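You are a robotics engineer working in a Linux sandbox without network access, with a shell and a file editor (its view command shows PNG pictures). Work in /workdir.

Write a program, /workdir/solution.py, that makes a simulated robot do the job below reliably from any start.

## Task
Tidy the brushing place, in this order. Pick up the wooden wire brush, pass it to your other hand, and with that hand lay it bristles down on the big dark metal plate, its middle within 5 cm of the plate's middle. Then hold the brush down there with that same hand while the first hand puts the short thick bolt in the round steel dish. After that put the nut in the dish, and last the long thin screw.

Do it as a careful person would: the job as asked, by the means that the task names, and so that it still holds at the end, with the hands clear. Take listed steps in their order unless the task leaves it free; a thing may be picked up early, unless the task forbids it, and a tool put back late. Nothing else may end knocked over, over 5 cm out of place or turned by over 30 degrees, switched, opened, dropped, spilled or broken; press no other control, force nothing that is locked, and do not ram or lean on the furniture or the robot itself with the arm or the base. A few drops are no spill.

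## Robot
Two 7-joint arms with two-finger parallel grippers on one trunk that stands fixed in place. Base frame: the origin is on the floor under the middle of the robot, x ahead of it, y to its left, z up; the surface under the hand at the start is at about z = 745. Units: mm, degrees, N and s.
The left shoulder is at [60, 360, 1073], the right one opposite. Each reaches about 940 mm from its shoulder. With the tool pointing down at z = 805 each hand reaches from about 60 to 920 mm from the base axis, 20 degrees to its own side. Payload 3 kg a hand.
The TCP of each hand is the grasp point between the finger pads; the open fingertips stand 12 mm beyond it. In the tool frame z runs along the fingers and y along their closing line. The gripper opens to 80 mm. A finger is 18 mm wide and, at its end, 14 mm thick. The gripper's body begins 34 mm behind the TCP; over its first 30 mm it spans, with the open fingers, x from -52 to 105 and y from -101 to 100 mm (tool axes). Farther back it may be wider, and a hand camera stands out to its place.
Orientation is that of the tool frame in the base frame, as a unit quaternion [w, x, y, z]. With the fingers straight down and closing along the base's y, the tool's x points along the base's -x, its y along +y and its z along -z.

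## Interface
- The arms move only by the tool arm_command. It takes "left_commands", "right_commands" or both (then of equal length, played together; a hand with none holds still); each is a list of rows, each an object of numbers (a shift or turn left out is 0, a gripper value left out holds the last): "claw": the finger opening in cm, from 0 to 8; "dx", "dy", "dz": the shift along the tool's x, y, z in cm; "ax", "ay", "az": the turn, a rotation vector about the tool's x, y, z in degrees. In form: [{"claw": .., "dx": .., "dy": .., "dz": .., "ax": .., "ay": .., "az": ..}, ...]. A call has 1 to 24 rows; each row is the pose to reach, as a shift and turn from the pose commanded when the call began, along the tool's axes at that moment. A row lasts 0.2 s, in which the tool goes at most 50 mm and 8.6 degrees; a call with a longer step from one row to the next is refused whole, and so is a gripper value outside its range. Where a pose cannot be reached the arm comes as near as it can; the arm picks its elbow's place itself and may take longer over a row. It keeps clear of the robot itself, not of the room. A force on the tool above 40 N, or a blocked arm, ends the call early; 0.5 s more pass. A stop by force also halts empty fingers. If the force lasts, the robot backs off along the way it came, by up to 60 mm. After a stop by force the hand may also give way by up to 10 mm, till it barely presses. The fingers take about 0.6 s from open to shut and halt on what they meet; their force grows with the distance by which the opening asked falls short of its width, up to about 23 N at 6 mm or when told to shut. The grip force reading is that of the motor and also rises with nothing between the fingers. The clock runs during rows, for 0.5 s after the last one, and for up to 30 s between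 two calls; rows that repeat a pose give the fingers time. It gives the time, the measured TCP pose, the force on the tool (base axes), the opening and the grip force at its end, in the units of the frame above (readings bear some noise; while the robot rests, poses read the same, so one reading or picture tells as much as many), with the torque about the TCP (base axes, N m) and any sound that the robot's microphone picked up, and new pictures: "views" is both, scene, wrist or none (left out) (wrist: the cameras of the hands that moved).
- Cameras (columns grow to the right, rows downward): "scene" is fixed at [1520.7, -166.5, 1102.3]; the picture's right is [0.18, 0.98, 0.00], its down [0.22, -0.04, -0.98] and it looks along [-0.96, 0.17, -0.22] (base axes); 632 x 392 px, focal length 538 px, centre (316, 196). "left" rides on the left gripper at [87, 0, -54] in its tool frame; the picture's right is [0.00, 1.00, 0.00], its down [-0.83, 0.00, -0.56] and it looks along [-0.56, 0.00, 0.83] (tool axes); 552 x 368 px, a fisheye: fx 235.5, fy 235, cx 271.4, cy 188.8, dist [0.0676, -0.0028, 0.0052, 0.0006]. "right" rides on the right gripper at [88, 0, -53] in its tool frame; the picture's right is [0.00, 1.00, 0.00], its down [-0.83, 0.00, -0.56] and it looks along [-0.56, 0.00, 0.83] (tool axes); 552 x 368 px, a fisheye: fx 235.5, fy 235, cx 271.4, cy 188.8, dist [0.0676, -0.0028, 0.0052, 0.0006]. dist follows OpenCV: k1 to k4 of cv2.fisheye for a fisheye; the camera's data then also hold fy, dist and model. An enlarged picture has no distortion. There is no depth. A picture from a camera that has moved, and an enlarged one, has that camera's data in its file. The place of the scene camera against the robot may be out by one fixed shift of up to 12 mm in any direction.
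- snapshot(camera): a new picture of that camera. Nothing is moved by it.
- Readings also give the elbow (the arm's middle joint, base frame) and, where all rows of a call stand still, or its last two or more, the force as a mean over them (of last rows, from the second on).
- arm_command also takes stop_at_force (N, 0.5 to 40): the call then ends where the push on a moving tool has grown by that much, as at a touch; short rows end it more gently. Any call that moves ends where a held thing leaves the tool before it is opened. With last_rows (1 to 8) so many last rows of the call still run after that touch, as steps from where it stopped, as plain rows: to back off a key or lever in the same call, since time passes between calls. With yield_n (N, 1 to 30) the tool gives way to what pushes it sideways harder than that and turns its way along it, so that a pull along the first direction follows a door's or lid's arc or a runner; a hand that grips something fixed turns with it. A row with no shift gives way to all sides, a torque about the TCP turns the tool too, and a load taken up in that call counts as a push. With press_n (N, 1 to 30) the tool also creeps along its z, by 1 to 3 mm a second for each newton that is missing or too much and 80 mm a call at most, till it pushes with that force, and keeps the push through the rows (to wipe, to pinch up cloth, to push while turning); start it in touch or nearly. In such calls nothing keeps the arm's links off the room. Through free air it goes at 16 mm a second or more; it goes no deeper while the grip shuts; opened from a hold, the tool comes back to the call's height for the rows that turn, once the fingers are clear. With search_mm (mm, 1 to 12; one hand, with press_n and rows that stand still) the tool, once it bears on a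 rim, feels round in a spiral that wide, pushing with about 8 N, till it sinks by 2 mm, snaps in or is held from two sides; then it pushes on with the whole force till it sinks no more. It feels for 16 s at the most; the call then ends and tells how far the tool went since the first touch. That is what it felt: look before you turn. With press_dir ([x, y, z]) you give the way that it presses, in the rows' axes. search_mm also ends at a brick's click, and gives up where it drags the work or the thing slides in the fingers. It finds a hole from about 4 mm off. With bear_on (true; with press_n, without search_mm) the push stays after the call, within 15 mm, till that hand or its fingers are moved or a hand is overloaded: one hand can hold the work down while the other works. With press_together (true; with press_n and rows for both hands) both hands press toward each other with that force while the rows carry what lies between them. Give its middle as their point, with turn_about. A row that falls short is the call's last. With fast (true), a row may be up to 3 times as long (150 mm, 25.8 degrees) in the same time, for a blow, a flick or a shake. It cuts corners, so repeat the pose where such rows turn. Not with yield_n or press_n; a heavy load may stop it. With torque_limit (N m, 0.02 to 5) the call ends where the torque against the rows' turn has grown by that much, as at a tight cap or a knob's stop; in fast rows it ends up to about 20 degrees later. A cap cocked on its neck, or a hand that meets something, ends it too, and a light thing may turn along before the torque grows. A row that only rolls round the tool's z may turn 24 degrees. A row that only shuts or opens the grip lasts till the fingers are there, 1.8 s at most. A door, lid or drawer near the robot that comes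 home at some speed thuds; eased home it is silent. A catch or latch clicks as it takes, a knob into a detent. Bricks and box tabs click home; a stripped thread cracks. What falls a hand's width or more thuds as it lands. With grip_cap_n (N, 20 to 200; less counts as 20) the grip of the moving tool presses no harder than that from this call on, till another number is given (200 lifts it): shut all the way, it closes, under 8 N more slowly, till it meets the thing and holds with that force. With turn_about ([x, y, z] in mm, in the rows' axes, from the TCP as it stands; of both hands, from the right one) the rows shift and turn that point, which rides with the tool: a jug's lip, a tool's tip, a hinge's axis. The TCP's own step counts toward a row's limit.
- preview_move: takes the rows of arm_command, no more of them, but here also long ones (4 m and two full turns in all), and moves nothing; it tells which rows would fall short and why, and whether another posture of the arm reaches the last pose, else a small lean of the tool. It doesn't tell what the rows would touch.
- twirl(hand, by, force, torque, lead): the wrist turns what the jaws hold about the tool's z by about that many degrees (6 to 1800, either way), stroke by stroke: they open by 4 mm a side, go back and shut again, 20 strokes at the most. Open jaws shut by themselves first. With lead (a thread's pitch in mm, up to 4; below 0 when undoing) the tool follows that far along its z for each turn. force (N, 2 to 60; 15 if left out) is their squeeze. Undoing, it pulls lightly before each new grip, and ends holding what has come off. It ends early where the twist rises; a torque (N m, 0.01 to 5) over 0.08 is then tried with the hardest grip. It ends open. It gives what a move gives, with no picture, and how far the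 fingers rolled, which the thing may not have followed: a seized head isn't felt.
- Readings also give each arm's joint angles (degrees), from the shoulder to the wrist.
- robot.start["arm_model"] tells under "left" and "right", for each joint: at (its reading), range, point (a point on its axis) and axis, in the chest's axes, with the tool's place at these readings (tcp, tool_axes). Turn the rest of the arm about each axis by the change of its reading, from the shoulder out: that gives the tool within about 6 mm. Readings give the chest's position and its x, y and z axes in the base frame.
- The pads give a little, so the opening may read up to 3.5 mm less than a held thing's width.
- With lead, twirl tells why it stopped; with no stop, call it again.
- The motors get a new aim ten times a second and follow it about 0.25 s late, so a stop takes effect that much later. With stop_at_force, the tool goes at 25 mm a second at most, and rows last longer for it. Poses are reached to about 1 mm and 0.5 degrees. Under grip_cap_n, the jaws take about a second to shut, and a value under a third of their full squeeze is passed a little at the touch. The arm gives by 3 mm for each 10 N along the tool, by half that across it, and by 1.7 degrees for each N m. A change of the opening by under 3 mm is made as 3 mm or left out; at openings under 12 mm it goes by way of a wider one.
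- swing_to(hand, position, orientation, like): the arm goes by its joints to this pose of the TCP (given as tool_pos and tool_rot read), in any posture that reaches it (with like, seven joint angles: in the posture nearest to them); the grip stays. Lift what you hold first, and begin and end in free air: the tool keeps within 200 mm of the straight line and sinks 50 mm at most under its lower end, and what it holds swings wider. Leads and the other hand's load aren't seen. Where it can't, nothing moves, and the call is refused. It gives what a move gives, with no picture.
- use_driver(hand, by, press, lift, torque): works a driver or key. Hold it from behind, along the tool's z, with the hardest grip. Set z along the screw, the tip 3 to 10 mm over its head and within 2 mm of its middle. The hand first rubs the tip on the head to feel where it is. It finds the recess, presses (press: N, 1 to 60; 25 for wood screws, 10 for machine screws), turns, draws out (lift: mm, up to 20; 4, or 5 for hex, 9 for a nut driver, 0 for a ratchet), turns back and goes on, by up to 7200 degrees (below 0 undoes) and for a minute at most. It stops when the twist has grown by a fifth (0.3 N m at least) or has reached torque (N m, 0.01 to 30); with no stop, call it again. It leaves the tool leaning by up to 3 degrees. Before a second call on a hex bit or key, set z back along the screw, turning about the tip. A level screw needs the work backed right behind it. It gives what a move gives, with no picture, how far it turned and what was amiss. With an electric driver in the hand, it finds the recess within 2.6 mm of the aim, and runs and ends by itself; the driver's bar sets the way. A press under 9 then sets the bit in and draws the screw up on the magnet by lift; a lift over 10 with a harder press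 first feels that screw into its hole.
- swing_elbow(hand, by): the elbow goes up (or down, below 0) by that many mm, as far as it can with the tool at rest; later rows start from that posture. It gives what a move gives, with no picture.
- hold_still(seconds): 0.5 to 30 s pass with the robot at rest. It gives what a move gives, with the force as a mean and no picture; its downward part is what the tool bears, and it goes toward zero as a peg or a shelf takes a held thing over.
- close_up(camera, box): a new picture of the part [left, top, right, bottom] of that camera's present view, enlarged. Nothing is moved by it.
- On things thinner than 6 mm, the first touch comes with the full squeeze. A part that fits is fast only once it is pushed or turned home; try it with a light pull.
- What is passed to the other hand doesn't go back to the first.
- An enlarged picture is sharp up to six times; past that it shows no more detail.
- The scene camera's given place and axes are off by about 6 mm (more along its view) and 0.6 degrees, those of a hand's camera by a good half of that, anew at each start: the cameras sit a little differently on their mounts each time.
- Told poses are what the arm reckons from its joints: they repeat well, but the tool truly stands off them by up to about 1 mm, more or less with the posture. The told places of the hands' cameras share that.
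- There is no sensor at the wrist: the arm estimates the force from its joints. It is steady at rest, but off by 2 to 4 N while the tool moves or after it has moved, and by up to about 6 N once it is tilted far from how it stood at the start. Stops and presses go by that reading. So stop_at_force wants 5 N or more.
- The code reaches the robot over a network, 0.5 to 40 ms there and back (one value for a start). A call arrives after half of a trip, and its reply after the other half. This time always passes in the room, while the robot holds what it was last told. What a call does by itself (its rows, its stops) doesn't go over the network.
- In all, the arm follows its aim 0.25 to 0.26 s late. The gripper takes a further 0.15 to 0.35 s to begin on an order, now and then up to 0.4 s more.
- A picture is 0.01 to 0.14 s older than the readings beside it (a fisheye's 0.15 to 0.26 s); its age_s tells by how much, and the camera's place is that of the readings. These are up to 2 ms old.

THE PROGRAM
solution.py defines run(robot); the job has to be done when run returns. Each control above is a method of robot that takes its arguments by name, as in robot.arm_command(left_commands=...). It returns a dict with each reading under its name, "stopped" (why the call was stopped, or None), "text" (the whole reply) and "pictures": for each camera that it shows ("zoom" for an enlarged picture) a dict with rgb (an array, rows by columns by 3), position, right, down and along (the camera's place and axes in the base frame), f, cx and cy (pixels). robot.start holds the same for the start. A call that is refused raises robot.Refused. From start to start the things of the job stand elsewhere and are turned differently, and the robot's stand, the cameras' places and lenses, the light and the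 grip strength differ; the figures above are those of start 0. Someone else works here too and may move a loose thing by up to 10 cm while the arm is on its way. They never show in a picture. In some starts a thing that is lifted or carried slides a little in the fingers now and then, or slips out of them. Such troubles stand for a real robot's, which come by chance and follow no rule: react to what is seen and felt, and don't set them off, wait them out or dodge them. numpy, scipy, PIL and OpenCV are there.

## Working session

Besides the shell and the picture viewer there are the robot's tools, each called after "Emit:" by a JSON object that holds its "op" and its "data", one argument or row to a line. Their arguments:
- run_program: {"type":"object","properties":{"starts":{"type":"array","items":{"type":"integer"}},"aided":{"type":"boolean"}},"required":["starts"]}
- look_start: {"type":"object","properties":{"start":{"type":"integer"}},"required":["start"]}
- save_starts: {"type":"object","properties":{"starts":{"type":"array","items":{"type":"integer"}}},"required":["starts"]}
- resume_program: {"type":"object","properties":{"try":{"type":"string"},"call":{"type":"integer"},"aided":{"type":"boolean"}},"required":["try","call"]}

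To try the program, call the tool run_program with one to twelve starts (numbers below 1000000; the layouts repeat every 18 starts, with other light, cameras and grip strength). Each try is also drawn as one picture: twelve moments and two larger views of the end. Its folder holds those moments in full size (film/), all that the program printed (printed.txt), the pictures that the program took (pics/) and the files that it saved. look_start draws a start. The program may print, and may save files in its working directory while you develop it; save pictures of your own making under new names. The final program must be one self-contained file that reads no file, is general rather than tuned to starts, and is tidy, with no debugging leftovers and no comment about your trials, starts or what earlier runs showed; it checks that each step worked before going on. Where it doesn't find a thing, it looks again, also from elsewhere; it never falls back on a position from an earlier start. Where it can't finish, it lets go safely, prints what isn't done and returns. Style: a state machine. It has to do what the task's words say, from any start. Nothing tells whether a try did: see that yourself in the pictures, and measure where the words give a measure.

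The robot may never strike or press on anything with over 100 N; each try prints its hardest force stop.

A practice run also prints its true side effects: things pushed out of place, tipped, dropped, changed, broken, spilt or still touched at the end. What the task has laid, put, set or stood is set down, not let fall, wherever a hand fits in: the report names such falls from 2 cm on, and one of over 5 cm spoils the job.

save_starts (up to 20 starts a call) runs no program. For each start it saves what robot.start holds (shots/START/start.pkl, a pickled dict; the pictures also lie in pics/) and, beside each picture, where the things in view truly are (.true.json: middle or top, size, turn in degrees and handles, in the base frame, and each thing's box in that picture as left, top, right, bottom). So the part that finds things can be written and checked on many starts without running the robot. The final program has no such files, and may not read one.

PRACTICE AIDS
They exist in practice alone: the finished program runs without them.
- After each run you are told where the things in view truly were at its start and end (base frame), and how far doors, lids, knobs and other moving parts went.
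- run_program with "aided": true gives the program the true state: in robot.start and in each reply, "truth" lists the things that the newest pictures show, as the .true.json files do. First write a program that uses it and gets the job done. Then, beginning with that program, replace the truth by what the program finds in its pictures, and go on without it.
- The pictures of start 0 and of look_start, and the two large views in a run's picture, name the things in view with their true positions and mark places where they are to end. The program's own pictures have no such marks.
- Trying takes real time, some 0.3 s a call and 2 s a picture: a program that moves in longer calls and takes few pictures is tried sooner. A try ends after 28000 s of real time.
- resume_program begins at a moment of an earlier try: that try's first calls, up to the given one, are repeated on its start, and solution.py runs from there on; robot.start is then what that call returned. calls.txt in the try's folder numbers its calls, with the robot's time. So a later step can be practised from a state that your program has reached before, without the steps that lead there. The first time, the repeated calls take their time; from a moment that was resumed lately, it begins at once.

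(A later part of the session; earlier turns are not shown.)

```bash
cd /workdir && wc -l src/*.py && cat src/a_head.py src/b_geom.py src/c_arm.py
```

```text
   87 src/a_head.py
  165 src/b_geom.py
  166 src/c_arm.py
  298 src/d_see.py
  521 src/e_job.py
 1237 total
"""Tidy the brushing place with two arms.

The right hand picks up the wire brush and passes it to the left, which lays it
on the plate and holds it down while the right puts the bolt in the dish; the
nut and the screw follow. Everything is found with the hand cameras, looked at
again just before it is touched, and checked afterwards.

Lengths are in mm, angles in degrees and places in the base frame.
"""
import collections
import contextlib
import enum
import itertools
import math

import cv2
import numpy as np
from scipy import ndimage, optimize
from scipy.spatial.transform import Rotation

# ---------------------------------------------------------------- the things

Look = collections.namedtuple("Look", "distance slant")
Thing = collections.namedtuple("Thing", "name look")
PLATE = Thing("plate", Look(380, 16))
DISH = Thing("dish", Look(210, 32))  # seen more steeply, its floor mirrors the hand
BRUSH = Thing("brush", Look(320, 16))

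Part = collections.namedtuple("Part", "name look length thickness seen_lengths dish_side")
BOLT = Part("bolt", Look(200, 16), 45, 8, (33, 60), 1)
NUT = Part("nut", Look(200, 16), 15, 14, (9, 27), -1)
SCREW = Part("screw", Look(200, 16), 75, 5, (62, 92), 0)
PARTS = (BOLT, NUT, SCREW)

BENCH_Z = 745.0
PLATE_HALF, PLATE_Z = np.array([220.0, 145.0]), BENCH_Z + 16
DISH_RADIUS, DISH_RIM_Z = 75.0, BENCH_Z + 42
DISH_FLOOR_RADIUS, DISH_FLOOR_Z = 57.0, BENCH_Z + 14

# The brush's frame lies in its wood, halfway along: x towards the head, z away from the
# bristles. Its outline is a list of (x, half width); the handle slopes up a little.
BRUSH_OUTLINE = np.array([(-137, 3), (-133, 9), (-126, 11.6), (-60, 10.1), (-18, 9.3), (-9, 10),
                          (0, 12.2), (9, 14.3), (17, 15), (117, 15), (126, 11.5), (131, 4)])
WOOD_REDNESS = (0.07, 0.42)
BRISTLES = ((8, 124), (-11, 11), (-29.5, -6))
WOOD_HALF_THICKNESS, HANDLE_SLOPE, HEAD_WIDTH, ROLL_ON_SIDE = 6.4, 0.035, 30.0, 83.0
# Places along the brush. Only its head hangs level in a grip, so a pass uses the head's two ends.
HANDLE, NECK, BALANCE, TIP, NOSE = -112.0, 11.0, 50.0, 101.0, 131.0
# Hanging from its handle, the brush is swung so far to pass the vertical and dragged so far to lie down.
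HANG, SWING, DRAG = NOSE - HANDLE, (20.0, -40.0), 40.0
FLIP_PLACES, FLIP_LEANS, TIP_SLOPE = (HANDLE,), (0, 5, -5, 10, -10, 20, -20), 0.8

# ----------------------------------------------------------------- the robot

SHOULDERS = {"left": np.array([60.0, 360.0, 1073.0]), "right": np.array([60.0, -360.0, 1073.0])}
REACH = 950.0
WRIST_BEHIND_TCP, WRIST_OFFSET, WRIST_RADIUS, ARM_SPAN = 207.0, 88.0, 70.0, 708.0
# Heading of the tool's x against the arm's bearing with the last joint at mid range.
MID_HEADING = {"left": 135.0, "right": 225.0}
CAMERA_IN_TOOL, CAMERA_TILT = np.array([87.0, 0.0, -52.5]), 34.0
BODY_ROW = 330  # from this row on, a hand's camera shows the gripper's body
# Outline of a black finger pad, fully open, as the hand's camera sees it.
PAD_OUTLINE = np.array([(9, -49.7, 10), (9, -38.6, 10.1), (3, -40, 10.1), (3, -37.5, 8.3),
                        (-3, -38.5, 6.3), (-3, -39.4, 2.1), (-9, -41.1, 1.6), (-9, -41.4, -3),
                        (-9, -48.8, -3.3), (9, -48.8, -4)])
FULL_OPENING, BRUSH_OPENING = 80.0, 56.0
TOUCH_N, HOLD_N = 7.0, 12.0

# ------------------------------------------------------------------- the job

TRAVEL_Z = BENCH_Z + 115
LOW_CARRY_Z, HIGH_CARRY_Z = BENCH_Z + 72, BENCH_Z + 92
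PASS_PLACE = np.array([600.0, 0.0, BENCH_Z])
SEARCH_LOOK = Look(330, 16)
CENTRED = 35.0  # the brush is laid anew if it is seen farther than this from the plate's middle
MOST_TRIES = 12

UP, LEVEL = np.array([0.0, 0.0, 1.0]), np.eye(3)


class Trouble(Exception):
    """A step did not work; the job lets go, looks again and retries."""


class Stuck(Exception):
    """The job cannot be finished."""


# ------------------------------------------------------------------ geometry

def along(heading):
    return np.array([math.cos(math.radians(heading)), math.sin(math.radians(heading)), 0.0])


def heading_of(vector):
    return math.degrees(math.atan2(vector[1], vector[0]))


def wrapped(angle):
    return (angle + 180.0) % 360.0 - 180.0


def at_height(point, z):
    return np.array([point[0], point[1], z], dtype=float)


def level_distance(a, b):
    return math.hypot(a[0] - b[0], a[1] - b[1])


def normalized(vectors):
    return vectors / (np.linalg.norm(vectors, axis=-1, keepdims=True) + 1e-9)


def axes(yaw, pitch=0.0, roll=0.0):
    """Axes whose x has this yaw, dips by the pitch, and about which they are rolled."""
    return Rotation.from_euler("ZYX", [yaw, pitch, roll], degrees=True).as_matrix()


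def tool_axes(heading, lean=0.0):
    """A tool that points down, its camera towards the heading and leaning that way."""
    return axes(heading, 0.0, 180.0) @ axes(0.0, -lean)


class Pose:
    """A frame: origin p and axes R."""

    def __init__(self, p, R):
        self.p, self.R = np.array(p, dtype=float), R

    def __matmul__(self, other):
        return Pose(self.place(other.p), self.R @ other.R)

    def inverse(self):
        return Pose(-self.R.T @ self.p, self.R.T)

    def place(self, points):
        return np.asarray(points, dtype=float) @ self.R.T + self.p

    def shifted(self, shift):
        return Pose(self.p + shift, self.R)

    def raised_to(self, z):
        return Pose(at_height(self.p, z), self.R)

    def backed(self, distance):
        return self.shifted(-distance * self.R[:, 2])

    def angle_to(self, other):
        return math.degrees(Rotation.from_matrix(self.R.T @ other.R).magnitude())

    @property
    def angles(self):
        return Rotation.from_matrix(self.R).as_euler("ZYX", degrees=True)

    @property
    def heading(self):
        return heading_of(self.R[:, 0])


def box_points(ranges, counts):
    lines = [np.linspace(low, high, count) for (low, high), count in zip(ranges, counts)]
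    return np.stack(np.meshgrid(*lines), axis=-1).reshape(-1, 3)


def finger_points(opening):
    """Points on the finger at the tool's +y."""
    inner = opening / 2
    return np.array([(x, inner + depth * (14 + 0.45 * max(0, -4 - z)), z)
                     for x in (-9, 0, 9) for depth in (0, 0.5, 1) for z in np.linspace(12, -34, 8)])


def hand_points(opening):
    """Points on the fingers, body and camera of a hand and round its wrist, in its tool frame."""
    finger = finger_points(opening)
    wrist = [along(turn) * (WRIST_OFFSET + WRIST_RADIUS) - UP * WRIST_BEHIND_TCP
             for turn in range(0, 360, 15)]
    return np.vstack([finger, finger * [1, -1, 1], wrist,
                      box_points(((-18, 18), (-100, 100), (-34, -34)), (3, 21, 1)),
                      box_points(((-30, 30), (-100, 100), (-64, -64)), (2, 11, 1)),
                      box_points(((-52, -30), (-16, 16), (-52, -52)), (3, 3, 1)),
                      box_points(((70, 105), (-18, 18), (-44, -44)), (4, 3, 1))])


def standing_on(pose, z, load=()):
    """The pose at the height where the fingertips, or points of their load, touch a level surface."""
    return pose.shifted(UP * (z - pose.place([*finger_points(0), *load])[:, 2].min()))


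def wood_points(first, last):
    """Points on the brush's wood between two places along it, in the brush's frame."""
    stations = np.r_[BRUSH_OUTLINE[:, 0], np.arange(-110, 110, 20)]
    return np.array([(x, side * (np.interp(x, *BRUSH_OUTLINE.T) - inset),
                      z * WOOD_HALF_THICKNESS - min(x, 0) * HANDLE_SLOPE)
                     for x in stations if first <= x <= last for side in (-1, 1)
                     for inset, z in ((1, -1), (0, -0.6), (0, 0), (3, 0.6), (7, 1))])


WOOD_PIECES = [wood_points(-140, -18), wood_points(-18, 17), wood_points(17, 140)]
BRISTLE_POINTS = box_points(BRISTLES, (8, 2, 2))
BRUSH_POINTS = np.vstack([*WOOD_PIECES, BRISTLE_POINTS])


def beyond_plate(points):
    """How far points in the plate's frame lie outside its outline."""
    return (np.abs(points[..., :2]) - PLATE_HALF).max(axis=-1)


def beyond_dish(points):
    """How far points in the dish's frame lie outside its rim."""
    return np.linalg.norm(points[..., :2], axis=-1) - DISH_RADIUS


def beyond_head(points):
    """How far points in the brush's frame lie outside its head with the bristles."""
    low, high = [0, -HEAD_WIDTH / 2, BRISTLES[2][0]], [NOSE, HEAD_WIDTH / 2, WOOD_HALF_THICKNESS]
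    return np.maximum(low - points, points - high).max(axis=-1)


class Bench(dict):
    """The pose in which each thing was last seen."""

    def floor(self, points, margin=0.0):
        """The height of the plate or of the bench under these points."""
        if PLATE not in self:
            return BENCH_Z
        over_plate = beyond_plate(self[PLATE].inverse().place(points)) < margin
        return np.where(over_plate, PLATE_Z, BENCH_Z)

    def grounded(self, brush):
        """The brush at the height where it just touches the plate or the bench."""
        points = brush.place(BRUSH_POINTS)
        return brush.shifted(UP * (self.floor(points) - points[:, 2]).max())

    def resting_brush(self, place, yaw, roll):
        """The brush as it comes to rest here, which may be across the plate's edge."""
        return min((self.grounded(Pose(place, axes(yaw, pitch, roll))) for pitch in range(-12, 13)),
                   key=lambda brush: brush.place([BALANCE, 0, 0])[2])

    def clearance(self, points, but=None):
        """The least gap between these points and the plate, the dish and the small parts."""
        gaps = [np.maximum(beyond(self[thing].inverse().place(points)), points[:, 2] - top)
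                for thing, beyond, top in ((PLATE, beyond_plate, PLATE_Z), (DISH, beyond_dish, DISH_RIM_Z))]
        gaps += [(np.abs(self[part].inverse().place(points)) - [part.length / 2, 7, 8]).max(axis=1)
                 for part in PARTS if part in self and part is not but]
        return np.min(gaps)

    def is_free(self, points, gap):
        """Whether these points keep so far from the things and from the bench itself."""
        return min(self.clearance(points), points[:, 2].min() - BENCH_Z) > gap



# -------------------------------------------------------------------- motion

class Link:
    """The robot and its newest readings."""

    def __init__(self, robot):
        self.robot, self.readings = robot, robot.start

    def call(self, control, **arguments):
        try:
            reply = getattr(self.robot, control)(**arguments)
        except self.robot.Refused as refusal:
            raise Trouble(f"{control} was refused: {refusal}") from refusal
        if "left_tool_pos" in reply:
            self.readings = reply
        return reply


class Arm:
    """One arm with its gripper."""

    def __init__(self, link, side):
        self.link, self.side, self.shoulder = link, side, SHOULDERS[side]
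        self.outward = math.copysign(90.0, self.shoulder[1])
        self.usual_joints, self.picked_at = self.joints, None

    @property
    def joints(self):
        return np.array(self.link.readings[f"{self.side}_joint angles"])

    @property
    def pose(self):
        w, x, y, z = self.link.readings[f"{self.side}_tool_rot"]
        return Pose(self.link.readings[f"{self.side}_tool_pos"],
                    Rotation.from_quat([x, y, z, w]).as_matrix())

    @property
    def opening(self):
        return self.link.readings[f"{self.side}_grip_width"]

    @property
    def upward_force(self):
        return self.link.readings[f"{self.side}_wrist_force"][2]

    @property
    def holding(self):
        return self.opening > 2 and self.link.readings[f"{self.side}_grasp_force"] > 8

    def bearing(self, point):
        return heading_of(point - self.shoulder)

    def twist(self, pose):
        """The tool's turn about the vertical, counted as the last joint has to go."""
        _, _, z, w = Rotation.from_matrix(pose.R @ tool_axes(0).T).as_quat()
        middle = self.bearing(pose.p) + MID_HEADING[self.side]
        return middle + wrapped(2 * math.degrees(math.atan2(z, w)) - middle)

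    def spare(self, pose):
        """What is left of the arm's length (mm) or of its last joint's range (degrees) here."""
        wrist = pose.backed(WRIST_BEHIND_TCP).p - self.shoulder
        ahead = wrist @ pose.R[:, 2]
        aside = np.linalg.norm(wrist - ahead * pose.R[:, 2]) - WRIST_OFFSET
        turn = self.twist(pose) - self.bearing(pose.p) - MID_HEADING[self.side]
        return min(ARM_SPAN - math.hypot(ahead, aside), 150 - abs(turn))

    def easiest(self, options, allowed=lambda pose: True):
        """Of pairs (cost, pose), the allowed pose in reach that is cheapest, strain included."""
        def total(option):
            cost, pose = option
            turn = self.twist(pose) - self.bearing(pose.p) - (180 + MID_HEADING[self.side]) / 2
            return cost + abs(turn) / 8 + max(0, 20 - self.spare(pose)) / 2

        return next((pose for _, pose in sorted(options, key=total)
                     if self.spare(pose) > 0 and allowed(pose)), None)

    def reaches(self, *goals):
        """Whether the robot itself finds the way through these poses."""
        path = self.path(goals, step=60.0, turn=20.0)
        keep = np.linspace(len(path) - 1, 0, min(len(path), 24)).round().astype(int)[::-1]
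        rows = self.rows([path[index] for index in keep])
        reply = self.link.call("preview_move", **{f"{self.side}_commands": rows})
        return "fall short" not in reply["text"]

    def path(self, goals, step, turn):
        """Poses that lead through the goals in straight lines, in steps of at most this size."""
        def numbers(pose):
            twist = self.twist(pose)
            tilt = Rotation.from_matrix(axes(-twist) @ pose.R @ tool_axes(0).T)
            return np.r_[pose.p, twist, tilt.as_rotvec(degrees=True)]

        poses = []
        for start, end in itertools.pairwise(map(numbers, [self.pose, *goals])):
            change = end - start
            count = max(np.linalg.norm(change[:3]) / step, np.linalg.norm(change[3:]) / turn, 1)
            for now in np.linspace(start, end, math.ceil(count) + 1)[1:]:
                tilt = Rotation.from_rotvec(now[4:], degrees=True).as_matrix()
                poses.append(Pose(now[:3], axes(now[3]) @ tilt @ tool_axes(0)))
        return poses

    def rows(self, poses, opening=None):
        origin, rows = self.pose.inverse(), []
        for pose in poses:
            seen = origin @ pose
            values = np.r_[seen.p / 10, Rotation.from_matrix(seen.R).as_rotvec(degrees=True)]
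            rows.append(dict(zip(("dx", "dy", "dz", "ax", "ay", "az"), values.tolist())))
            if opening is not None:
                rows[-1]["claw"] = float(opening) / 10
        return rows

    def command(self, rows, **options):
        return self.link.call("arm_command", **{f"{self.side}_commands": rows}, **options)

    def follow(self, poses, opening=None, **options):
        """Go through the poses; gives the reason if the robot stopped on the way."""
        for first in range(0, len(poses), 20):
            stopped = self.command(self.rows(poses[first:first + 20], opening), **options)["stopped"]
            if stopped:
                return stopped
        return None

    def move(self, *goals, step=40.0, turn=7.0, opening=None, slack=8.0, **options):
        """Go through the goals without touching anything, and end within the slack of the last."""
        stopped = self.follow(self.path(goals, step, turn), opening, **options)
        if stopped:
            raise Trouble(stopped.split(";")[0])
        if math.dist(self.pose.p, goals[-1].p) > slack or self.pose.angle_to(goals[-1]) > slack / 2:
            raise Trouble(f"the {self.side} arm fell short")

    def travel(self, goal, **options):
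        """Go to the goal above everything on the bench."""
        corners = [pose.raised_to(TRAVEL_Z) for pose in (self.pose, goal) if pose.p[2] < TRAVEL_Z - 5]
        self.move(*corners, goal, **options)

    def park(self):
        """Go to the arm's own side, and back into its usual posture."""
        place = [430, 0, BENCH_Z + 255] + 420 * along(self.outward)
        self.travel(Pose(place, tool_axes(180)), slack=math.inf)
        if math.dist(self.pose.p, place) > 20 or np.abs(self.joints - self.usual_joints)[[1, 2, 4]].max() > 25:
            self.link.call("swing_to", hand=self.side, position=place.tolist(), orientation=[0, 0, 1, 0],
                           like=self.usual_joints.tolist())

    def carry(self, *goals):
        self.move(*goals, step=25.0, turn=6.0)
        if not self.holding:
            raise Trouble(f"the {self.side} hand lost its load")

    def touch(self, contact, early, late):
        """Go to where a touch is expected, creeping from that much before to that much after it.

        Gives how far the tool stopped above the expected place, or None without a touch.
        """
        way = normalized(contact.p - self.pose.p)
        creep = [contact.shifted(way * past) for past in np.arange(-early, late + 1, 1.1)]
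        stopped = self.follow(self.path(creep[:1], 5.0, 2.0) + creep[1:], stop_at_force=TOUCH_N)
        return self.pose.p[2] - contact.p[2] if stopped and "force" in stopped else None

    def set_opening(self, opening):
        self.command([{"claw": float(min(opening, FULL_OPENING)) / 10}] * 3)

    def put_back(self):
        """Set the load down where it was picked up, or else right here."""
        if self.picked_at is not None:
            way = [pose.raised_to(HIGH_CARRY_Z) for pose in (self.pose, self.picked_at)]
            self.follow(self.path(way, 25, 6))
        self.follow(self.path([standing_on(self.pose, BENCH_Z - 3)], 1.5, 2), stop_at_force=TOUCH_N)
```

```bash
cd /workdir && cat src/d_see.py
```

```text
# -------------------------------------------------------------------- seeing

def climb(score, start, steps):
    """The values near the start at which the score is highest, and that score."""
    simplex = np.vstack([start, start + np.diag(steps)])
    best = optimize.minimize(lambda values: -score(values), start, method="Nelder-Mead",
                             options={"initial_simplex": simplex, "xatol": 0.1, "fatol": np.inf})
    return best.x, -best.fun


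def fill_hull(canvas, corners, value):
    hull = cv2.convexHull(np.round(np.clip(corners, -1e4, 1e4) * 16).astype(np.int32))
    cv2.fillConvexPoly(canvas, hull, value, shift=4)


def grown(mask, cells):
    return cv2.dilate(mask.astype(np.uint8), np.ones((2 * cells + 1, 2 * cells + 1))) > 0


def square_grid(half, cell):
    steps = np.arange(-half // cell, half // cell + 1) * cell
    return np.dstack(np.broadcast_arrays(steps, steps[:, None], 0.0))


class View:
    """A picture from a hand's camera; its tones are logarithms of colour against the bench's."""

    def __init__(self, picture, hand, opening, mount_error=(0, 0, 0), bench_tone=0.0):
        self.picture, self.hand = picture, hand
        self.eye = picture["position"] + hand.R @ mount_error
        rgb = picture["rgb"].astype(np.float32)
        self.tones = np.log(cv2.GaussianBlur(rgb, (0, 0), 0.7) + 4) - np.float32(bench_tone)
        grey = np.log(rgb.mean(axis=2) + 10)
        detail = np.abs(cv2.GaussianBlur(grey, (0, 0), 0.6) - cv2.GaussianBlur(grey, (0, 0), 1.5))
        self.roughness = cv2.medianBlur(cv2.blur(detail, (3, 3)), 5)

        patches, _ = ndimage.label(rgb.max(axis=2) < 8)
        corners = patches[[0, 0, -1, -1], [0, -1, 0, -1]]
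        hidden = np.isin(patches, corners[corners > 0]).astype(np.uint8)
        for side in (1, -1):
            fill_hull(hidden, self.pixels(hand.place(finger_points(opening) * [1, side, 1])), 1)
        hidden[BODY_ROW:] = 1
        self.clear = (~grown(hidden, 4)).astype(np.float32)

    def pixels(self, points):
        picture = self.picture
        x, y, z = ((points - self.eye) @ picture[axis] for axis in ("right", "down", "along"))
        radius = np.hypot(x, y) + 1e-9
        angle = np.minimum(np.arctan2(radius, z), 1.5)
        scale = angle * np.polyval([*picture["dist"][::-1], 1], angle ** 2) / radius
        return np.stack([picture["cx"] + picture["f"] * x * scale,
                         picture["cy"] + picture["fy"] * y * scale], axis=-1)

    def level_map(self, z, cell):
        """A map of all that is near enough to be made out at this height."""
        way = self.picture["along"]
        middle = self.eye + way * (z - self.eye[2]) / way[2]
        return Map(self, Pose(middle, LEVEL), min(600, 2 * (self.eye[2] - BENCH_Z)), cell)

    def mount_error(self):
        """How far the camera sits off its told place, from where it sees the open finger pads."""
        value = self.picture["rgb"].max(axis=2).astype(np.float32)
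        shade = np.log(cv2.GaussianBlur(value, (0, 0), 1) + 10)
        outlines = np.stack([PAD_OUTLINE, PAD_OUTLINE[::-1] * [1, -1, 1]])

        def contrast(error, width):
            corners = self.pixels(self.hand.place(outlines - error))
            edges = np.roll(corners, -1, axis=1) - corners
            outward = width * normalized(edges[..., ::-1] * [1, -1])
            spots = corners + np.linspace(0.1, 0.9, 6)[:, None, None, None] * edges
            outside, inside = (ndimage.map_coordinates(shade, side.T[::-1], order=1).T
                               for side in (spots + outward, spots - outward))
            return np.average(np.clip(outside - inside, -0.6, 0.9).mean(axis=0),
                              weights=np.linalg.norm(edges, axis=-1))

        error = max(box_points([(-12, 12)] * 3, [9] * 3), key=lambda error: contrast(error, 4))
        for width in (3, 1.5):
            error, sharpness = climb(lambda error: contrast(error, width), error, [width / 2] * 3)
        return error if sharpness > 0.35 else np.zeros(3)

    def bench_tone(self):
        """The bench's colour: it is the warmest thing that fills much of the view."""
        chart = Map(self, Pose(at_height(self.eye, BENCH_Z) + [150, 0, 0], LEVEL), 350, 5.0)
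        warm = chart.seen & (chart.warmth > np.percentile(chart.warmth[chart.seen], 60))
        return np.median(chart.tones[warm], axis=0)


class Map:
    """What a view shows of a square in the x-y plane of a pose, cell by cell."""

    def __init__(self, view, plane, half, cell):
        self.eye, self.plane, self.cell = view.eye, plane, cell
        grid = square_grid(half, cell)
        self.corner, self.points = grid[0, 0], plane.place(grid)
        pixels = view.pixels(self.points).astype(np.float32)
        self.tones, self.roughness, clear = (cv2.remap(image, pixels, None, cv2.INTER_LINEAR)
                                             for image in (view.tones, view.roughness, view.clear))
        self.seen = clear > 0.99
        red, self.brightness, blue = self.tones.transpose(2, 0, 1)
        self.redness, self.warmth = red - self.brightness, red - blue
        self.wood = self.seen & (self.redness > WOOD_REDNESS[0]) & (self.redness < WOOD_REDNESS[1])
        self.grey = self.seen & ~self.wood & (self.warmth < -0.1)
        self.bare = self.seen & ~self.wood & ~self.grey

    def cells(self, points):
        """Where these points appear on the map."""
        local = self.plane.inverse()
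        eye, rays = local.place(self.eye), (points - self.eye) @ local.R.T
        return (eye - rays * (eye[2] / rays[:, 2:]) - self.corner)[:, :2] / self.cell

    def dark(self, contrast):
        """The cells that are so much darker than what lies around them."""
        disc = cv2.getStructuringElement(cv2.MORPH_ELLIPSE, [int(25 / self.cell) | 1] * 2)
        ground = cv2.morphologyEx(np.where(self.seen, self.brightness, -9), cv2.MORPH_CLOSE, disc)
        return self.seen & (ground - self.brightness > contrast)

    def patches(self, mask, least_area):
        """The mask's patches, largest first, each as its cells, a pose along it and its length."""
        labels, _ = ndimage.label(mask)
        areas = np.bincount(labels[mask], minlength=1) * self.cell ** 2
        for label in sorted(np.flatnonzero(areas > least_area), key=lambda label: -areas[label]):
            cells = labels == label
            middle = self.points[cells].mean(axis=0)
            axis = np.linalg.eigh(np.cov(self.points[cells].T))[1][:, -1]
            reach = (self.points[cells] - middle) @ axis
            pose = Pose(middle + axis * (reach.max() + reach.min()) / 2, axes(heading_of(axis)))
            yield cells, pose, np.ptp(reach) + self.cell

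    def find_grey(self, beyond, border, yaws=(0,)):
        """The pose in which a shape best covers grey with bare bench around it, if any does.

        The shape is given by a function that tells how far points lie beyond its outline.
        """
        size = int(border / self.cell)
        bench = cv2.morphologyEx(self.bare.astype(np.uint8), cv2.MORPH_OPEN, np.ones((size, size)))
        if not bench.any():
            return None
        fill_hull(bench, np.argwhere(bench)[:, ::-1], 1)
        evidence = (self.grey * bench).astype(np.float32) - self.bare
        best, best_score = None, 0.5
        for yaw in yaws:
            distance = beyond(square_grid(300, self.cell) @ axes(yaw))
            inside, around = distance < 0, (distance >= 0) & (distance < border)
            kernel = (inside / inside.sum() - around / around.sum()) / 2
            scores = cv2.filter2D(evidence, -1, kernel, borderType=cv2.BORDER_CONSTANT)
            if scores.max() > best_score:
                best_score = scores.max()
                best = Pose(self.points.reshape(-1, 3)[scores.argmax()], axes(yaw))
        DEBUG['grey'] = best_score
        return best


class BrushMatch:
    """Tells how well a pose of the brush explains the wood and the bristles on a map."""

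    def __init__(self, chart):
        self.chart = chart
        # Wood that shows through the bristles is duller than bare wood, and rough.
        tint = chart.redness / np.percentile(np.r_[chart.redness[chart.wood], WOOD_REDNESS[0]], 75)
        rough = chart.roughness > 3 * np.median(chart.roughness[chart.seen])
        too_red = chart.redness > WOOD_REDNESS[1]
        self.wood_gain = np.where(too_red, -1, np.clip(tint / 0.45 - 1, -1, 1)) * chart.seen
        self.bristle_gain = np.where(rough, np.clip((0.85 - tint) / 0.3, -1, 0.6), -0.6) * chart.seen

    def drawn(self, brush):
        """The map with 1 where wood and 2 where bristles would show."""
        canvas = np.zeros(self.chart.seen.shape, np.uint8)
        layers = [(BRISTLE_POINTS, 2)] + [(piece, 1) for piece in WOOD_PIECES]
        from_below = brush.inverse().place(self.chart.eye)[2] < -WOOD_HALF_THICKNESS
        for points, value in layers[::-1] if from_below else layers:
            fill_hull(canvas, self.chart.cells(brush.place(points)), value)
        return canvas

    def score(self, brush):
        canvas = self.drawn(brush)
        return self.wood_gain[canvas == 1].sum() + self.bristle_gain[canvas == 2].sum()

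    def overlap(self, brush):
        """The share that the expected and the seen wood have in common."""
        canvas = self.drawn(brush)
        expected, seen = (canvas == 1) & self.chart.seen, (canvas != 2) & self.chart.wood
        return (expected & seen).sum() / max((expected | seen).sum(), 1)

    def best(self, moved, steps):
        """The best of the poses that a function of three values gives."""
        return moved(*climb(lambda values: self.score(moved(*values)), np.zeros(3), steps)[0])

    def slid(self, brush):
        """The best pose that the brush comes to by sliding on the level."""
        return self.best(lambda x, y, yaw: Pose(brush.p + axes(brush.heading) @ [x, y, 0],
                                                axes(yaw) @ brush.R), [5, 3, 1])


def find_plate(view, bench):
    return view.level_map(PLATE_Z, 5.0).find_grey(beyond_plate, 30, range(0, 180, 3))


def find_dish(view, bench):
    return view.level_map(DISH_RIM_Z, 2.0).find_grey(beyond_dish, 15)


def find_brush(view, bench):
    """The brush, standing on its bristles or lying on a side or on its back."""
    chart = view.level_map(BENCH_Z + 30, 2.0)
    for _, patch, length in itertools.islice(chart.patches(grown(chart.wood, 1), 1500), 3):
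        match, fits = BrushMatch(Map(view, patch, 220, 1.0)), []
        ray, unseen = patch.p - view.eye, max(0, np.ptp(BRUSH_OUTLINE[:, 0]) - length)
        for turn, roll in itertools.product((0, 180), (0, ROLL_ON_SIDE, -ROLL_ON_SIDE, 180)):
            yaw = patch.heading + turn
            brush = bench.resting_brush(patch.p, yaw, roll)
            middle = view.eye + ray * (brush.p[2] - view.eye[2]) / ray[2]
            brush = match.slid(Pose(middle + along(yaw) * unseen / 2, brush.R))
            fits.append(match.slid(bench.resting_brush(brush.p, brush.heading, roll)))
        brush = max(fits, key=match.score)
        DEBUG['brush'] = (match.overlap(brush), [round(match.score(f)) for f in fits], match, brush)
        if match.overlap(brush) > 0.6:
            return brush
    return None


def find_brush_near(view, brush):
    """The brush that lies right under the hand, or None if it is no longer about there."""
    match = BrushMatch(Map(view, Pose(at_height(view.hand.p, brush.p[2]), LEVEL), 110, 0.75))
    seen = match.slid(brush)
    DEBUG['near'] = (match.overlap(seen), match, seen)
    return seen if match.overlap(seen) > 0.7 and level_distance(seen.p, brush.p) < 15 else None


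def find_held_brush(view, brush, held, free):
    """The brush, which may have slid and swung in the other hand, from the end that is free."""
    towards_free = math.copysign(1, free - held)
    match = BrushMatch(Map(view, brush @ Pose([held + 130 * towards_free, 0, 0], LEVEL), 110, 0.75))
    pivot = Pose([held, 0, 0], LEVEL)
    seen = match.best(lambda x, z, swing: brush @ pivot @ Pose([x, 0, z], axes(0, swing)) @ pivot.inverse(),
                      [3, -3, 3])
    DEBUG['held'] = (match.overlap(seen), match, seen)
    return seen if match.overlap(seen) > 0.7 else None


def find_parts(view, bench):
    """The small parts that lie on the bare bench, with their poses."""
    chart = view.level_map(BENCH_Z + 4, 1.0)
    candidates = []
    for cells, pose, length in chart.patches(chart.dark(0.5), 60):
        lighter = chart.brightness > np.median(chart.brightness[cells]) + 0.4
        alone = (chart.bare & lighter)[grown(cells, 7) & ~grown(cells, 3)].mean()
        if alone > 0.6 and chart.seen[grown(cells, 3)].all() and bench.floor(pose.p, 10) == BENCH_Z:
            candidates += [(alone, part, pose) for part in PARTS
                           if part.seen_lengths[0] < length < part.seen_lengths[1]
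                           and cells.sum() / length < 2 * part.thickness]
    return {part: pose for _, part, pose in sorted(candidates, key=lambda candidate: candidate[0])}


def dish_contents(view, dish):
    """A map of the dish's floor that is true where something black lies."""
    chart = Map(view, Pose(at_height(dish.p, DISH_FLOOR_Z + 4), LEVEL), DISH_FLOOR_RADIUS, 1.0)
    on_floor = np.linalg.norm((chart.points - dish.p)[..., :2], axis=-1) < DISH_FLOOR_RADIUS
    DEBUG['contents'] = chart
    return on_floor & chart.dark(0.62)


def has_gained(contents, before, part):
    """Whether the part has been added to the dish's contents, which may also have rolled about."""
    gain = (contents & ~grown(before, 3)).sum() - (before & ~grown(contents, 3)).sum()
    return gain > 0.3 * part.length * part.thickness


FINDERS = {PLATE: find_plate, DISH: find_dish, BRUSH: find_brush}


class Hand(Arm):
    """An arm that can look: it knows how its camera sits and how that shows the bench."""

    def __init__(self, link, side):
        super().__init__(link, side)
        picture = link.readings["pictures"][side]
        raw = View(picture, self.pose, self.opening)
        self.calibration = raw.mount_error(), raw.bench_tone()
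        self.last_view = View(picture, self.pose, self.opening, *self.calibration)

    def view(self):
        self.link.call("hold_still", seconds=0.5)
        picture = self.link.call("snapshot", camera=self.side)["pictures"][self.side]
        self.last_view = View(picture, self.pose, self.opening, *self.calibration)
        return self.last_view

    def look_at(self, target, look):
        """View a place as steeply as the look and the arm allow, with the fingers out of the way."""
        bearing = self.bearing(target)
        for slant in range(look.slant, 60, 6):
            R = tool_axes(bearing + 180, slant + 8 - CAMERA_TILT)
            pose = Pose(target + axes(bearing, -slant) @ (UP * look.distance) - R @ CAMERA_IN_TOOL, R)
            if self.spare(pose) > 20:
                self.travel(pose, opening=None if self.holding else FULL_OPENING, slack=60)
                return self.view()
        return None
```

```bash
cd /workdir && sed -n 1,330p src/e_job.py
```

```text
# ------------------------------------------------------------------ planning

def head_grip(end, lean=None):
    """A hand on one end of the brush's head, leaning away from the other, in the brush's frame."""
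    heading, usual_lean = (180, 14) if end < BALANCE else (0, 20)
    return Pose([end, 0, 0], tool_axes(heading, usual_lean if lean is None else lean))


def plan_head_grip(hand, bench):
    """The easiest grip on the brush's head, if the hand reaches one."""
    leans = {NECK: (14, 12, 16), TIP: (20, 17, 23, 26)}
    options = [(2 * rank, bench[BRUSH] @ head_grip(end, lean))
               for end in leans for rank, lean in enumerate(leans[end])]
    points = hand_points(BRUSH_OPENING)
    return hand.easiest(options, lambda pose: bench.is_free(pose.place(points), 3))


def handle_grips(bench, places, leans):
    """Pairs (cost, pose) of the grips at these places along the handle that meet nothing.

    The hand leans over the head by the lean, with its camera on either side.
    """
    def is_clear(grip):
        points = grip.place(hand_points(BRUSH_OPENING))
        return bench.is_free(points + 5 * UP, 5.5) and beyond_head(brush.inverse().place(points)).min() > 4

    brush, grips = bench[BRUSH], []
    for x, turn, lean in itertools.product(places, (180, 0), leans):
        R = tool_axes(brush.heading + turn, -lean if turn else lean)
        grip = Pose(brush.place([x, 0, -x * HANDLE_SLOPE]), R)
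        lowest = standing_on(grip, bench.floor(grip.p) + 1)
        grips.append((abs(lean - leans[0]), grip.raised_to(max(grip.p[2], lowest.p[2]))))
    return [(cost, grip) for cost, grip in grips if is_clear(grip)]


def plan_pull(hand, bench):
    """A shift of the brush towards the middle of the hand's reach, and away from other things."""
    def cost(pull):
        gaps = [bench.clearance(points + pull * share) for share in (0, 0.3, 0.6, 1)]
        blocked = min(gaps) < min(gaps[0] - 1, 5)
        return 1000 * blocked + level_distance(bench[BRUSH].p + pull, middle) - 3 * min(gaps[-1], 50)

    points = bench[BRUSH].place(BRUSH_POINTS)
    middle = hand.shoulder + along(hand.bearing(PASS_PLACE)) * 550
    return min((along(heading) * 80 for heading in range(0, 360, 15)), key=cost)


def plan_tip(hand, bench):
    """The pose in which the shut fingers stand before the bristles of a brush on its side."""
    brush, options = bench[BRUSH], []
    for x, turn, lean in itertools.product((BALANCE, 30, 75), (0, 180), (0, 10, -10)):
        R = tool_axes(heading_of(brush.R[:, 2]) + turn, lean)
        pose = Pose(brush.place([x, 0, BRISTLES[2][0] - 16]), R)
        options.append((abs(lean) + abs(x - BALANCE) / 3, pose.raised_to(brush.place([x, 0, 0])[2] + 4)))
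    return hand.easiest(options, lambda pose: bench.is_free(pose.place(hand_points(0)) + 2 * UP, 4))


def plan_flip(hand, bench, grip):
    """Where there is room to lay the hanging brush over: the poses in which the hand swings it
    past the vertical, and the one in which it has it on its bristles."""
    def swing(end):
        yaw = end.heading - turn
        top = end.p + along(yaw) * (HANG + DRAG) + UP * (HANG - 10)
        return [Pose(top, axes(yaw, pitch) @ axes(-yaw) @ end.R) for pitch in SWING]

    turn, options = grip.heading - bench[BRUSH].heading + 180, []
    strip = box_points(((-160, 240), (-45, 45), BRISTLES[2]), (17, 4, 1))
    for x, y, yaw in itertools.product(range(460, 701, 60), range(-120, 301, 60), range(0, 360, 20)):
        brush = bench.grounded(Pose([x, 0, 0] + along(hand.outward) * y, axes(yaw)))
        points = brush.place(strip)
        even = np.max(bench.floor(points, 10)) == np.min(bench.floor(points, -10))
        if even and bench.clearance(points + 12 * UP) > 10:
            end = Pose(brush.place([HANDLE, 0, -HANDLE * HANDLE_SLOPE]), tool_axes(yaw + turn))
            options.append((level_distance(brush.p, PASS_PLACE) / 20, end))
    end = hand.easiest(options, lambda end: min(map(hand.spare, swing(end))) > 20)
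    return end and (swing(end), end)


def plan_press(hand, brush):
    """The pose in which the shut fingertips stand on the back of the brush's head, if in reach."""
    options = []
    for place, turn, lean in itertools.product((60, 45, 30), (0, 180), range(0, 25, 6)):
        top = brush.place([place, 0, WOOD_HALF_THICKNESS])
        pose = Pose(top, tool_axes(brush.heading + turn, lean)).backed(12)
        options.append((lean + (60 - place) / 3, standing_on(pose, top[2])))
    return hand.easiest(options)


def plan_lay(hand, bench, hold):
    """The pose in which the hand stands the brush on the plate's middle and can then press it."""
    middle = bench[PLATE].p
    options = [(nearer, bench.grounded(Pose(middle - along(hand.bearing(middle)) * nearer, axes(yaw))) @ hold)
               for yaw in range(0, 360, 10) for nearer in (0, 10, 20)]
    options = [(cost + abs(wrapped(pose.heading - hand.outward)) / 6, pose) for cost, pose in options]
    return hand.easiest(options, lambda pose: plan_press(hand, pose @ hold.inverse()) is not None)


def plan_pinch(hand, bench, part):
    """The pose in which the open fingers stand on the bench on both sides of a small part."""
    place, points = bench[part], hand_points(part.thickness + 16)
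    turns = range(0, 360, 15 if part is NUT else 180)
    shifts = [shift for shift in (0, -10, 10, -20, 20) if abs(shift) < part.length / 3]
    options = [(lean + abs(shift), standing_on(
        Pose(place.place([shift, 0, 0]), tool_axes(place.heading + turn, lean)).backed(8), BENCH_Z))
        for turn in turns for shift in shifts for lean in range(0, 25, 6)]
    return hand.easiest(options, lambda pose: bench.clearance(pose.place(points), but=part) > 2)


def plan_in_dish(hand, place, z, load=((0, 0, 0),)):
    """The pose that brings the hand's load, given by its ends, down to a height over a place."""
    bearing, options = hand.bearing(place), []
    for lean, nearer in itertools.product(range(0, 31, 3), (0, 7, 14, 20)):
        R = tool_axes(bearing + 180, lean)
        pose = Pose(place - along(bearing) * nearer - R @ np.mean(load, axis=0), R)
        options.append((lean + nearer / 4, standing_on(pose, z, load)))
    pose = hand.easiest(options)
    if pose is None:
        raise Stuck("the dish is out of reach")
    return pose


# ------------------------------------------------------------------- the job

State = enum.Enum("State", """SURVEY FIND_BRUSH TIP_BRUSH FLIP_BRUSH DRAW_NEARER GRIP_BRUSH PASS_BRUSH LAY_BRUSH
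                              CHECK_BRUSH HOLD_DOWN FIND_PART NUDGE_DISH GRIP_PART PUT_PART CHECK_PART
                              RELEASE RECOVER DONE""")


class Job:
    """The state machine: each state is a method of the same name that returns the next state."""

    def __init__(self, robot):
        link = Link(robot)
        self.first, self.second = Hand(link, "right"), Hand(link, "left")
        self.bench = Bench()
        self.hold = None  # the holding hand's pose in the frame of what it holds
        self.passed = self.laid = self.pressing = False
        self.parts_left = list(PARTS)
        self.dish_home = self.contents = None

    def run(self):
        state, tries = State.SURVEY, collections.Counter()
        while state is not State.DONE:
            attempt = state, self.passed, len(self.parts_left)
            tries[attempt] += 1
            if tries[attempt] > MOST_TRIES:
                raise Stuck(f"{state.name} was tried {MOST_TRIES} times")
            try:
                state = getattr(self, state.name.lower())()
            except Trouble as trouble:
                print(f"{state.name}: {trouble}")
                state = State.RECOVER

    def not_done(self):
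        steps = [("passing the brush", self.passed), ("laying the brush on the plate", self.laid)]
        steps += [(f"putting the {part.name} in the dish", part not in self.parts_left) for part in PARTS]
        return [step for step, done in steps if not done]

    # ---- shared actions

    @property
    def brush_hand(self):
        return self.second if self.passed else self.first

    def spot(self, hand, thing):
        """Look for a thing in a hand's newest view, and note the parts that the first hand reaches."""
        view = hand.last_view
        found = {thing: FINDERS[thing](view, self.bench)} if thing in FINDERS else {}
        if hand is self.first:
            found.update((part, pose) for part, pose in find_parts(view, self.bench).items()
                         if level_distance(pose.p, hand.shoulder) < REACH)
        self.bench.update((thing, pose) for thing, pose in found.items() if pose is not None)
        return found.get(thing)

    def locate(self, hand, thing):
        """See a thing from close by: where it was last seen or, failing that, after a search."""
        places = [np.array([x, 0, BENCH_Z]) + along(hand.outward) * y
                  for y in (180, -60, 420) for x in (400, 620, 840)]
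        tour = [(place, SEARCH_LOOK) for place in places]
        if thing in self.bench:
            last = self.bench[thing].p
            tour.sort(key=lambda stop: level_distance(stop[0], last))
            tour[:0] = [(last, thing.look), (last, SEARCH_LOOK)]
        for place, look in tour:
            for _ in range(3):
                if self.pressing and level_distance(place, self.second.pose.p) < 150:
                    break
                found = hand.look_at(place, look) and self.spot(hand, thing)
                if not found:
                    break
                if look == thing.look and level_distance(found.p, place) < 40:
                    return found
                place, look = found.p, thing.look
        raise Stuck(f"the {thing.name} was not found")

    def approach_brush(self, hand, pose):
        """Hover before a pose on the brush and give it corrected by one more look from there."""
        brush = self.bench[BRUSH]
        hand.travel(pose.backed(45), opening=BRUSH_OPENING)
        seen = find_brush_near(hand.view(), brush)
        if seen is None:
            raise Trouble("the brush is no longer where it was seen")
        self.bench[BRUSH] = seen
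        corrected = seen @ brush.inverse() @ pose
        return corrected if hand.spare(corrected) > 0 else pose

    def shut_on(self, hand, grip, least, most):
        """Move the open fingers in along their length, shut them and check what they hold."""
        hand.move(grip.backed(25), step=15)
        hand.move(grip, stop_at_force=TOUCH_N + 2)
        hand.set_opening(0)
        if not (hand.holding and least < hand.opening < most):
            hand.set_opening(BRUSH_OPENING)
            raise Trouble(f"the {hand.side} hand missed the brush")
        hand.picked_at = hand.pose

    def carry_brush(self, hand, goal):
        """Carry the brush level to above the goal, no higher than the things on the way need."""
        brush = hand.pose @ self.hold.inverse()
        level = Pose(brush.p, axes(brush.heading))
        for z in (LOW_CARRY_Z, HIGH_CARRY_Z):
            stops = [level.raised_to(z) @ self.hold, goal.raised_to(z) @ self.hold]
            brushes = [pose @ self.hold.inverse() for pose in hand.path(stops, 25, 6)]
            if all(self.bench.is_free(brush.place(BRUSH_POINTS), 18) for brush in brushes if brush.p[2] > z - 3):
                break
        try:
            hand.carry(*stops)
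        finally:
            self.bench[BRUSH] = hand.pose @ self.hold.inverse()

    def let_go(self):
        """Put back whatever is held, and lift the hands off the bench; a press goes on."""
        for hand in (self.first,) if self.pressing else (self.second, self.first):
            if hand.holding and not (hand is self.second and self.first.holding):
                hand.put_back()
            if hand.opening < 40:
                hand.set_opening(hand.opening + 16)
            if hand.pose.p[2] < TRAVEL_Z:
                hand.follow(hand.path([hand.pose.raised_to(TRAVEL_Z)], 15, 5))
            if hand is self.second:
                hand.park()

    # ---- the brush

    def survey(self):
        """Find the plate and the dish; the hand on the dish's side goes first."""
        hands = [self.first, self.second]
        for thing, hand in itertools.product(FINDERS, hands):
            self.spot(hand, thing)
        for hand in hands:
            hand.park()
        for thing, usual in ((PLATE, self.second), (DISH, self.first)):
            hand = usual if thing not in self.bench else min(
                hands, key=lambda hand: level_distance(hand.shoulder, self.bench[thing].p))
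            self.locate(hand, thing)
        self.dish_home = self.bench[DISH].p
        self.contents = dish_contents(hand.last_view, self.bench[DISH])
        if self.bench[DISH].p[1] > self.bench[PLATE].p[1]:
            self.first, self.second = sorted(hands, key=lambda hand: -hand.outward)
        self.second.park()
        return State.FIND_BRUSH

    def find_brush(self):
        self.laid = False
        self.first.park()
        self.second.park()
        upright = self.locate(self.brush_hand, BRUSH).R[2, 2]
        if abs(upright) < 0.7:
            return State.TIP_BRUSH
        return State.GRIP_BRUSH if upright > 0 else State.FLIP_BRUSH

    def tip_brush(self):
        """Push a brush that lies on its side over on its back, from where it can be flipped."""
        hand = self.brush_hand
        start = plan_tip(hand, self.bench)
        if start is None:
            return State.DRAW_NEARER
        start = self.approach_brush(hand, start)
        hand.move(start.shifted(UP * 30), opening=0)
        hand.set_opening(0)
        push = normalized(at_height(self.bench[BRUSH].R[:, 2], 0)) + UP * TIP_SLOPE
        hand.move(start, start.shifted(50 * push), step=5, stop_at_force=TOUCH_N + 2)
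        return State.FIND_BRUSH

    def flip_brush(self):
        """Lift a brush that lies on its back by its handle till it hangs, and lay it over forwards."""
        hand, lift = self.brush_hand, UP * (HANG + 25)
        grip = hand.easiest(handle_grips(self.bench, FLIP_PLACES, FLIP_LEANS),
                            lambda pose: hand.spare(pose.shifted(lift)) > 0)
        flip = grip and plan_flip(hand, self.bench, grip)
        if flip is None:
            return State.DRAW_NEARER
        swing, end = flip
        self.shut_on(hand, self.approach_brush(hand, grip), 18, 27)
        hand.carry(grip.shifted(lift), *swing)
        hand.touch(hand.pose.shifted(-25 * UP), early=10, late=15)
        top = hand.pose
        down, across = UP * (top.p[2] - end.p[2]), at_height(end.p - top.p, 0)
        arc = [top.p + across * math.sin(angle) - down * (1 - math.cos(angle))
               for angle in np.linspace(0.1, 1, 14) * math.pi / 2]
        hand.carry(Pose(arc[0], top.R), *(Pose(point, end.R) for point in arc[1:]))
        hand.set_opening(BRUSH_OPENING)
        self.bench[BRUSH] = Pose(end.p + normalized(across) * HANDLE, LEVEL)
        return State.FIND_BRUSH

    def draw_nearer(self):
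        """Pull the brush by its handle to where the arm has more room."""
        hand = self.brush_hand
        leans = sorted(range(-35, 36, 5), key=abs)
        grip = hand.easiest(handle_grips(self.bench, (-20, -50, -80, HANDLE), leans))
        if grip is None:
            raise Stuck("the brush is out of reach")
        pull = plan_pull(hand, self.bench)
        grip = self.approach_brush(hand, grip)
        self.shut_on(hand, grip, 9, 27)
        hand.move(grip.shifted(pull + UP * 2), step=5, stop_at_force=TOUCH_N + 2)
        hand.set_opening(BRUSH_OPENING)
        self.bench[BRUSH] = self.bench[BRUSH].shifted(hand.pose.p - grip.p)
        return State.FIND_BRUSH

    def grip_brush(self):
        hand = self.brush_hand
        grip = plan_head_grip(hand, self.bench)
        if grip is None:
            return State.DRAW_NEARER
        self.shut_on(hand, self.approach_brush(hand, grip), HEAD_WIDTH - 5, HEAD_WIDTH + 4)
        self.hold = self.bench[BRUSH].inverse() @ hand.pose
        return State.LAY_BRUSH if self.passed else State.PASS_BRUSH
```

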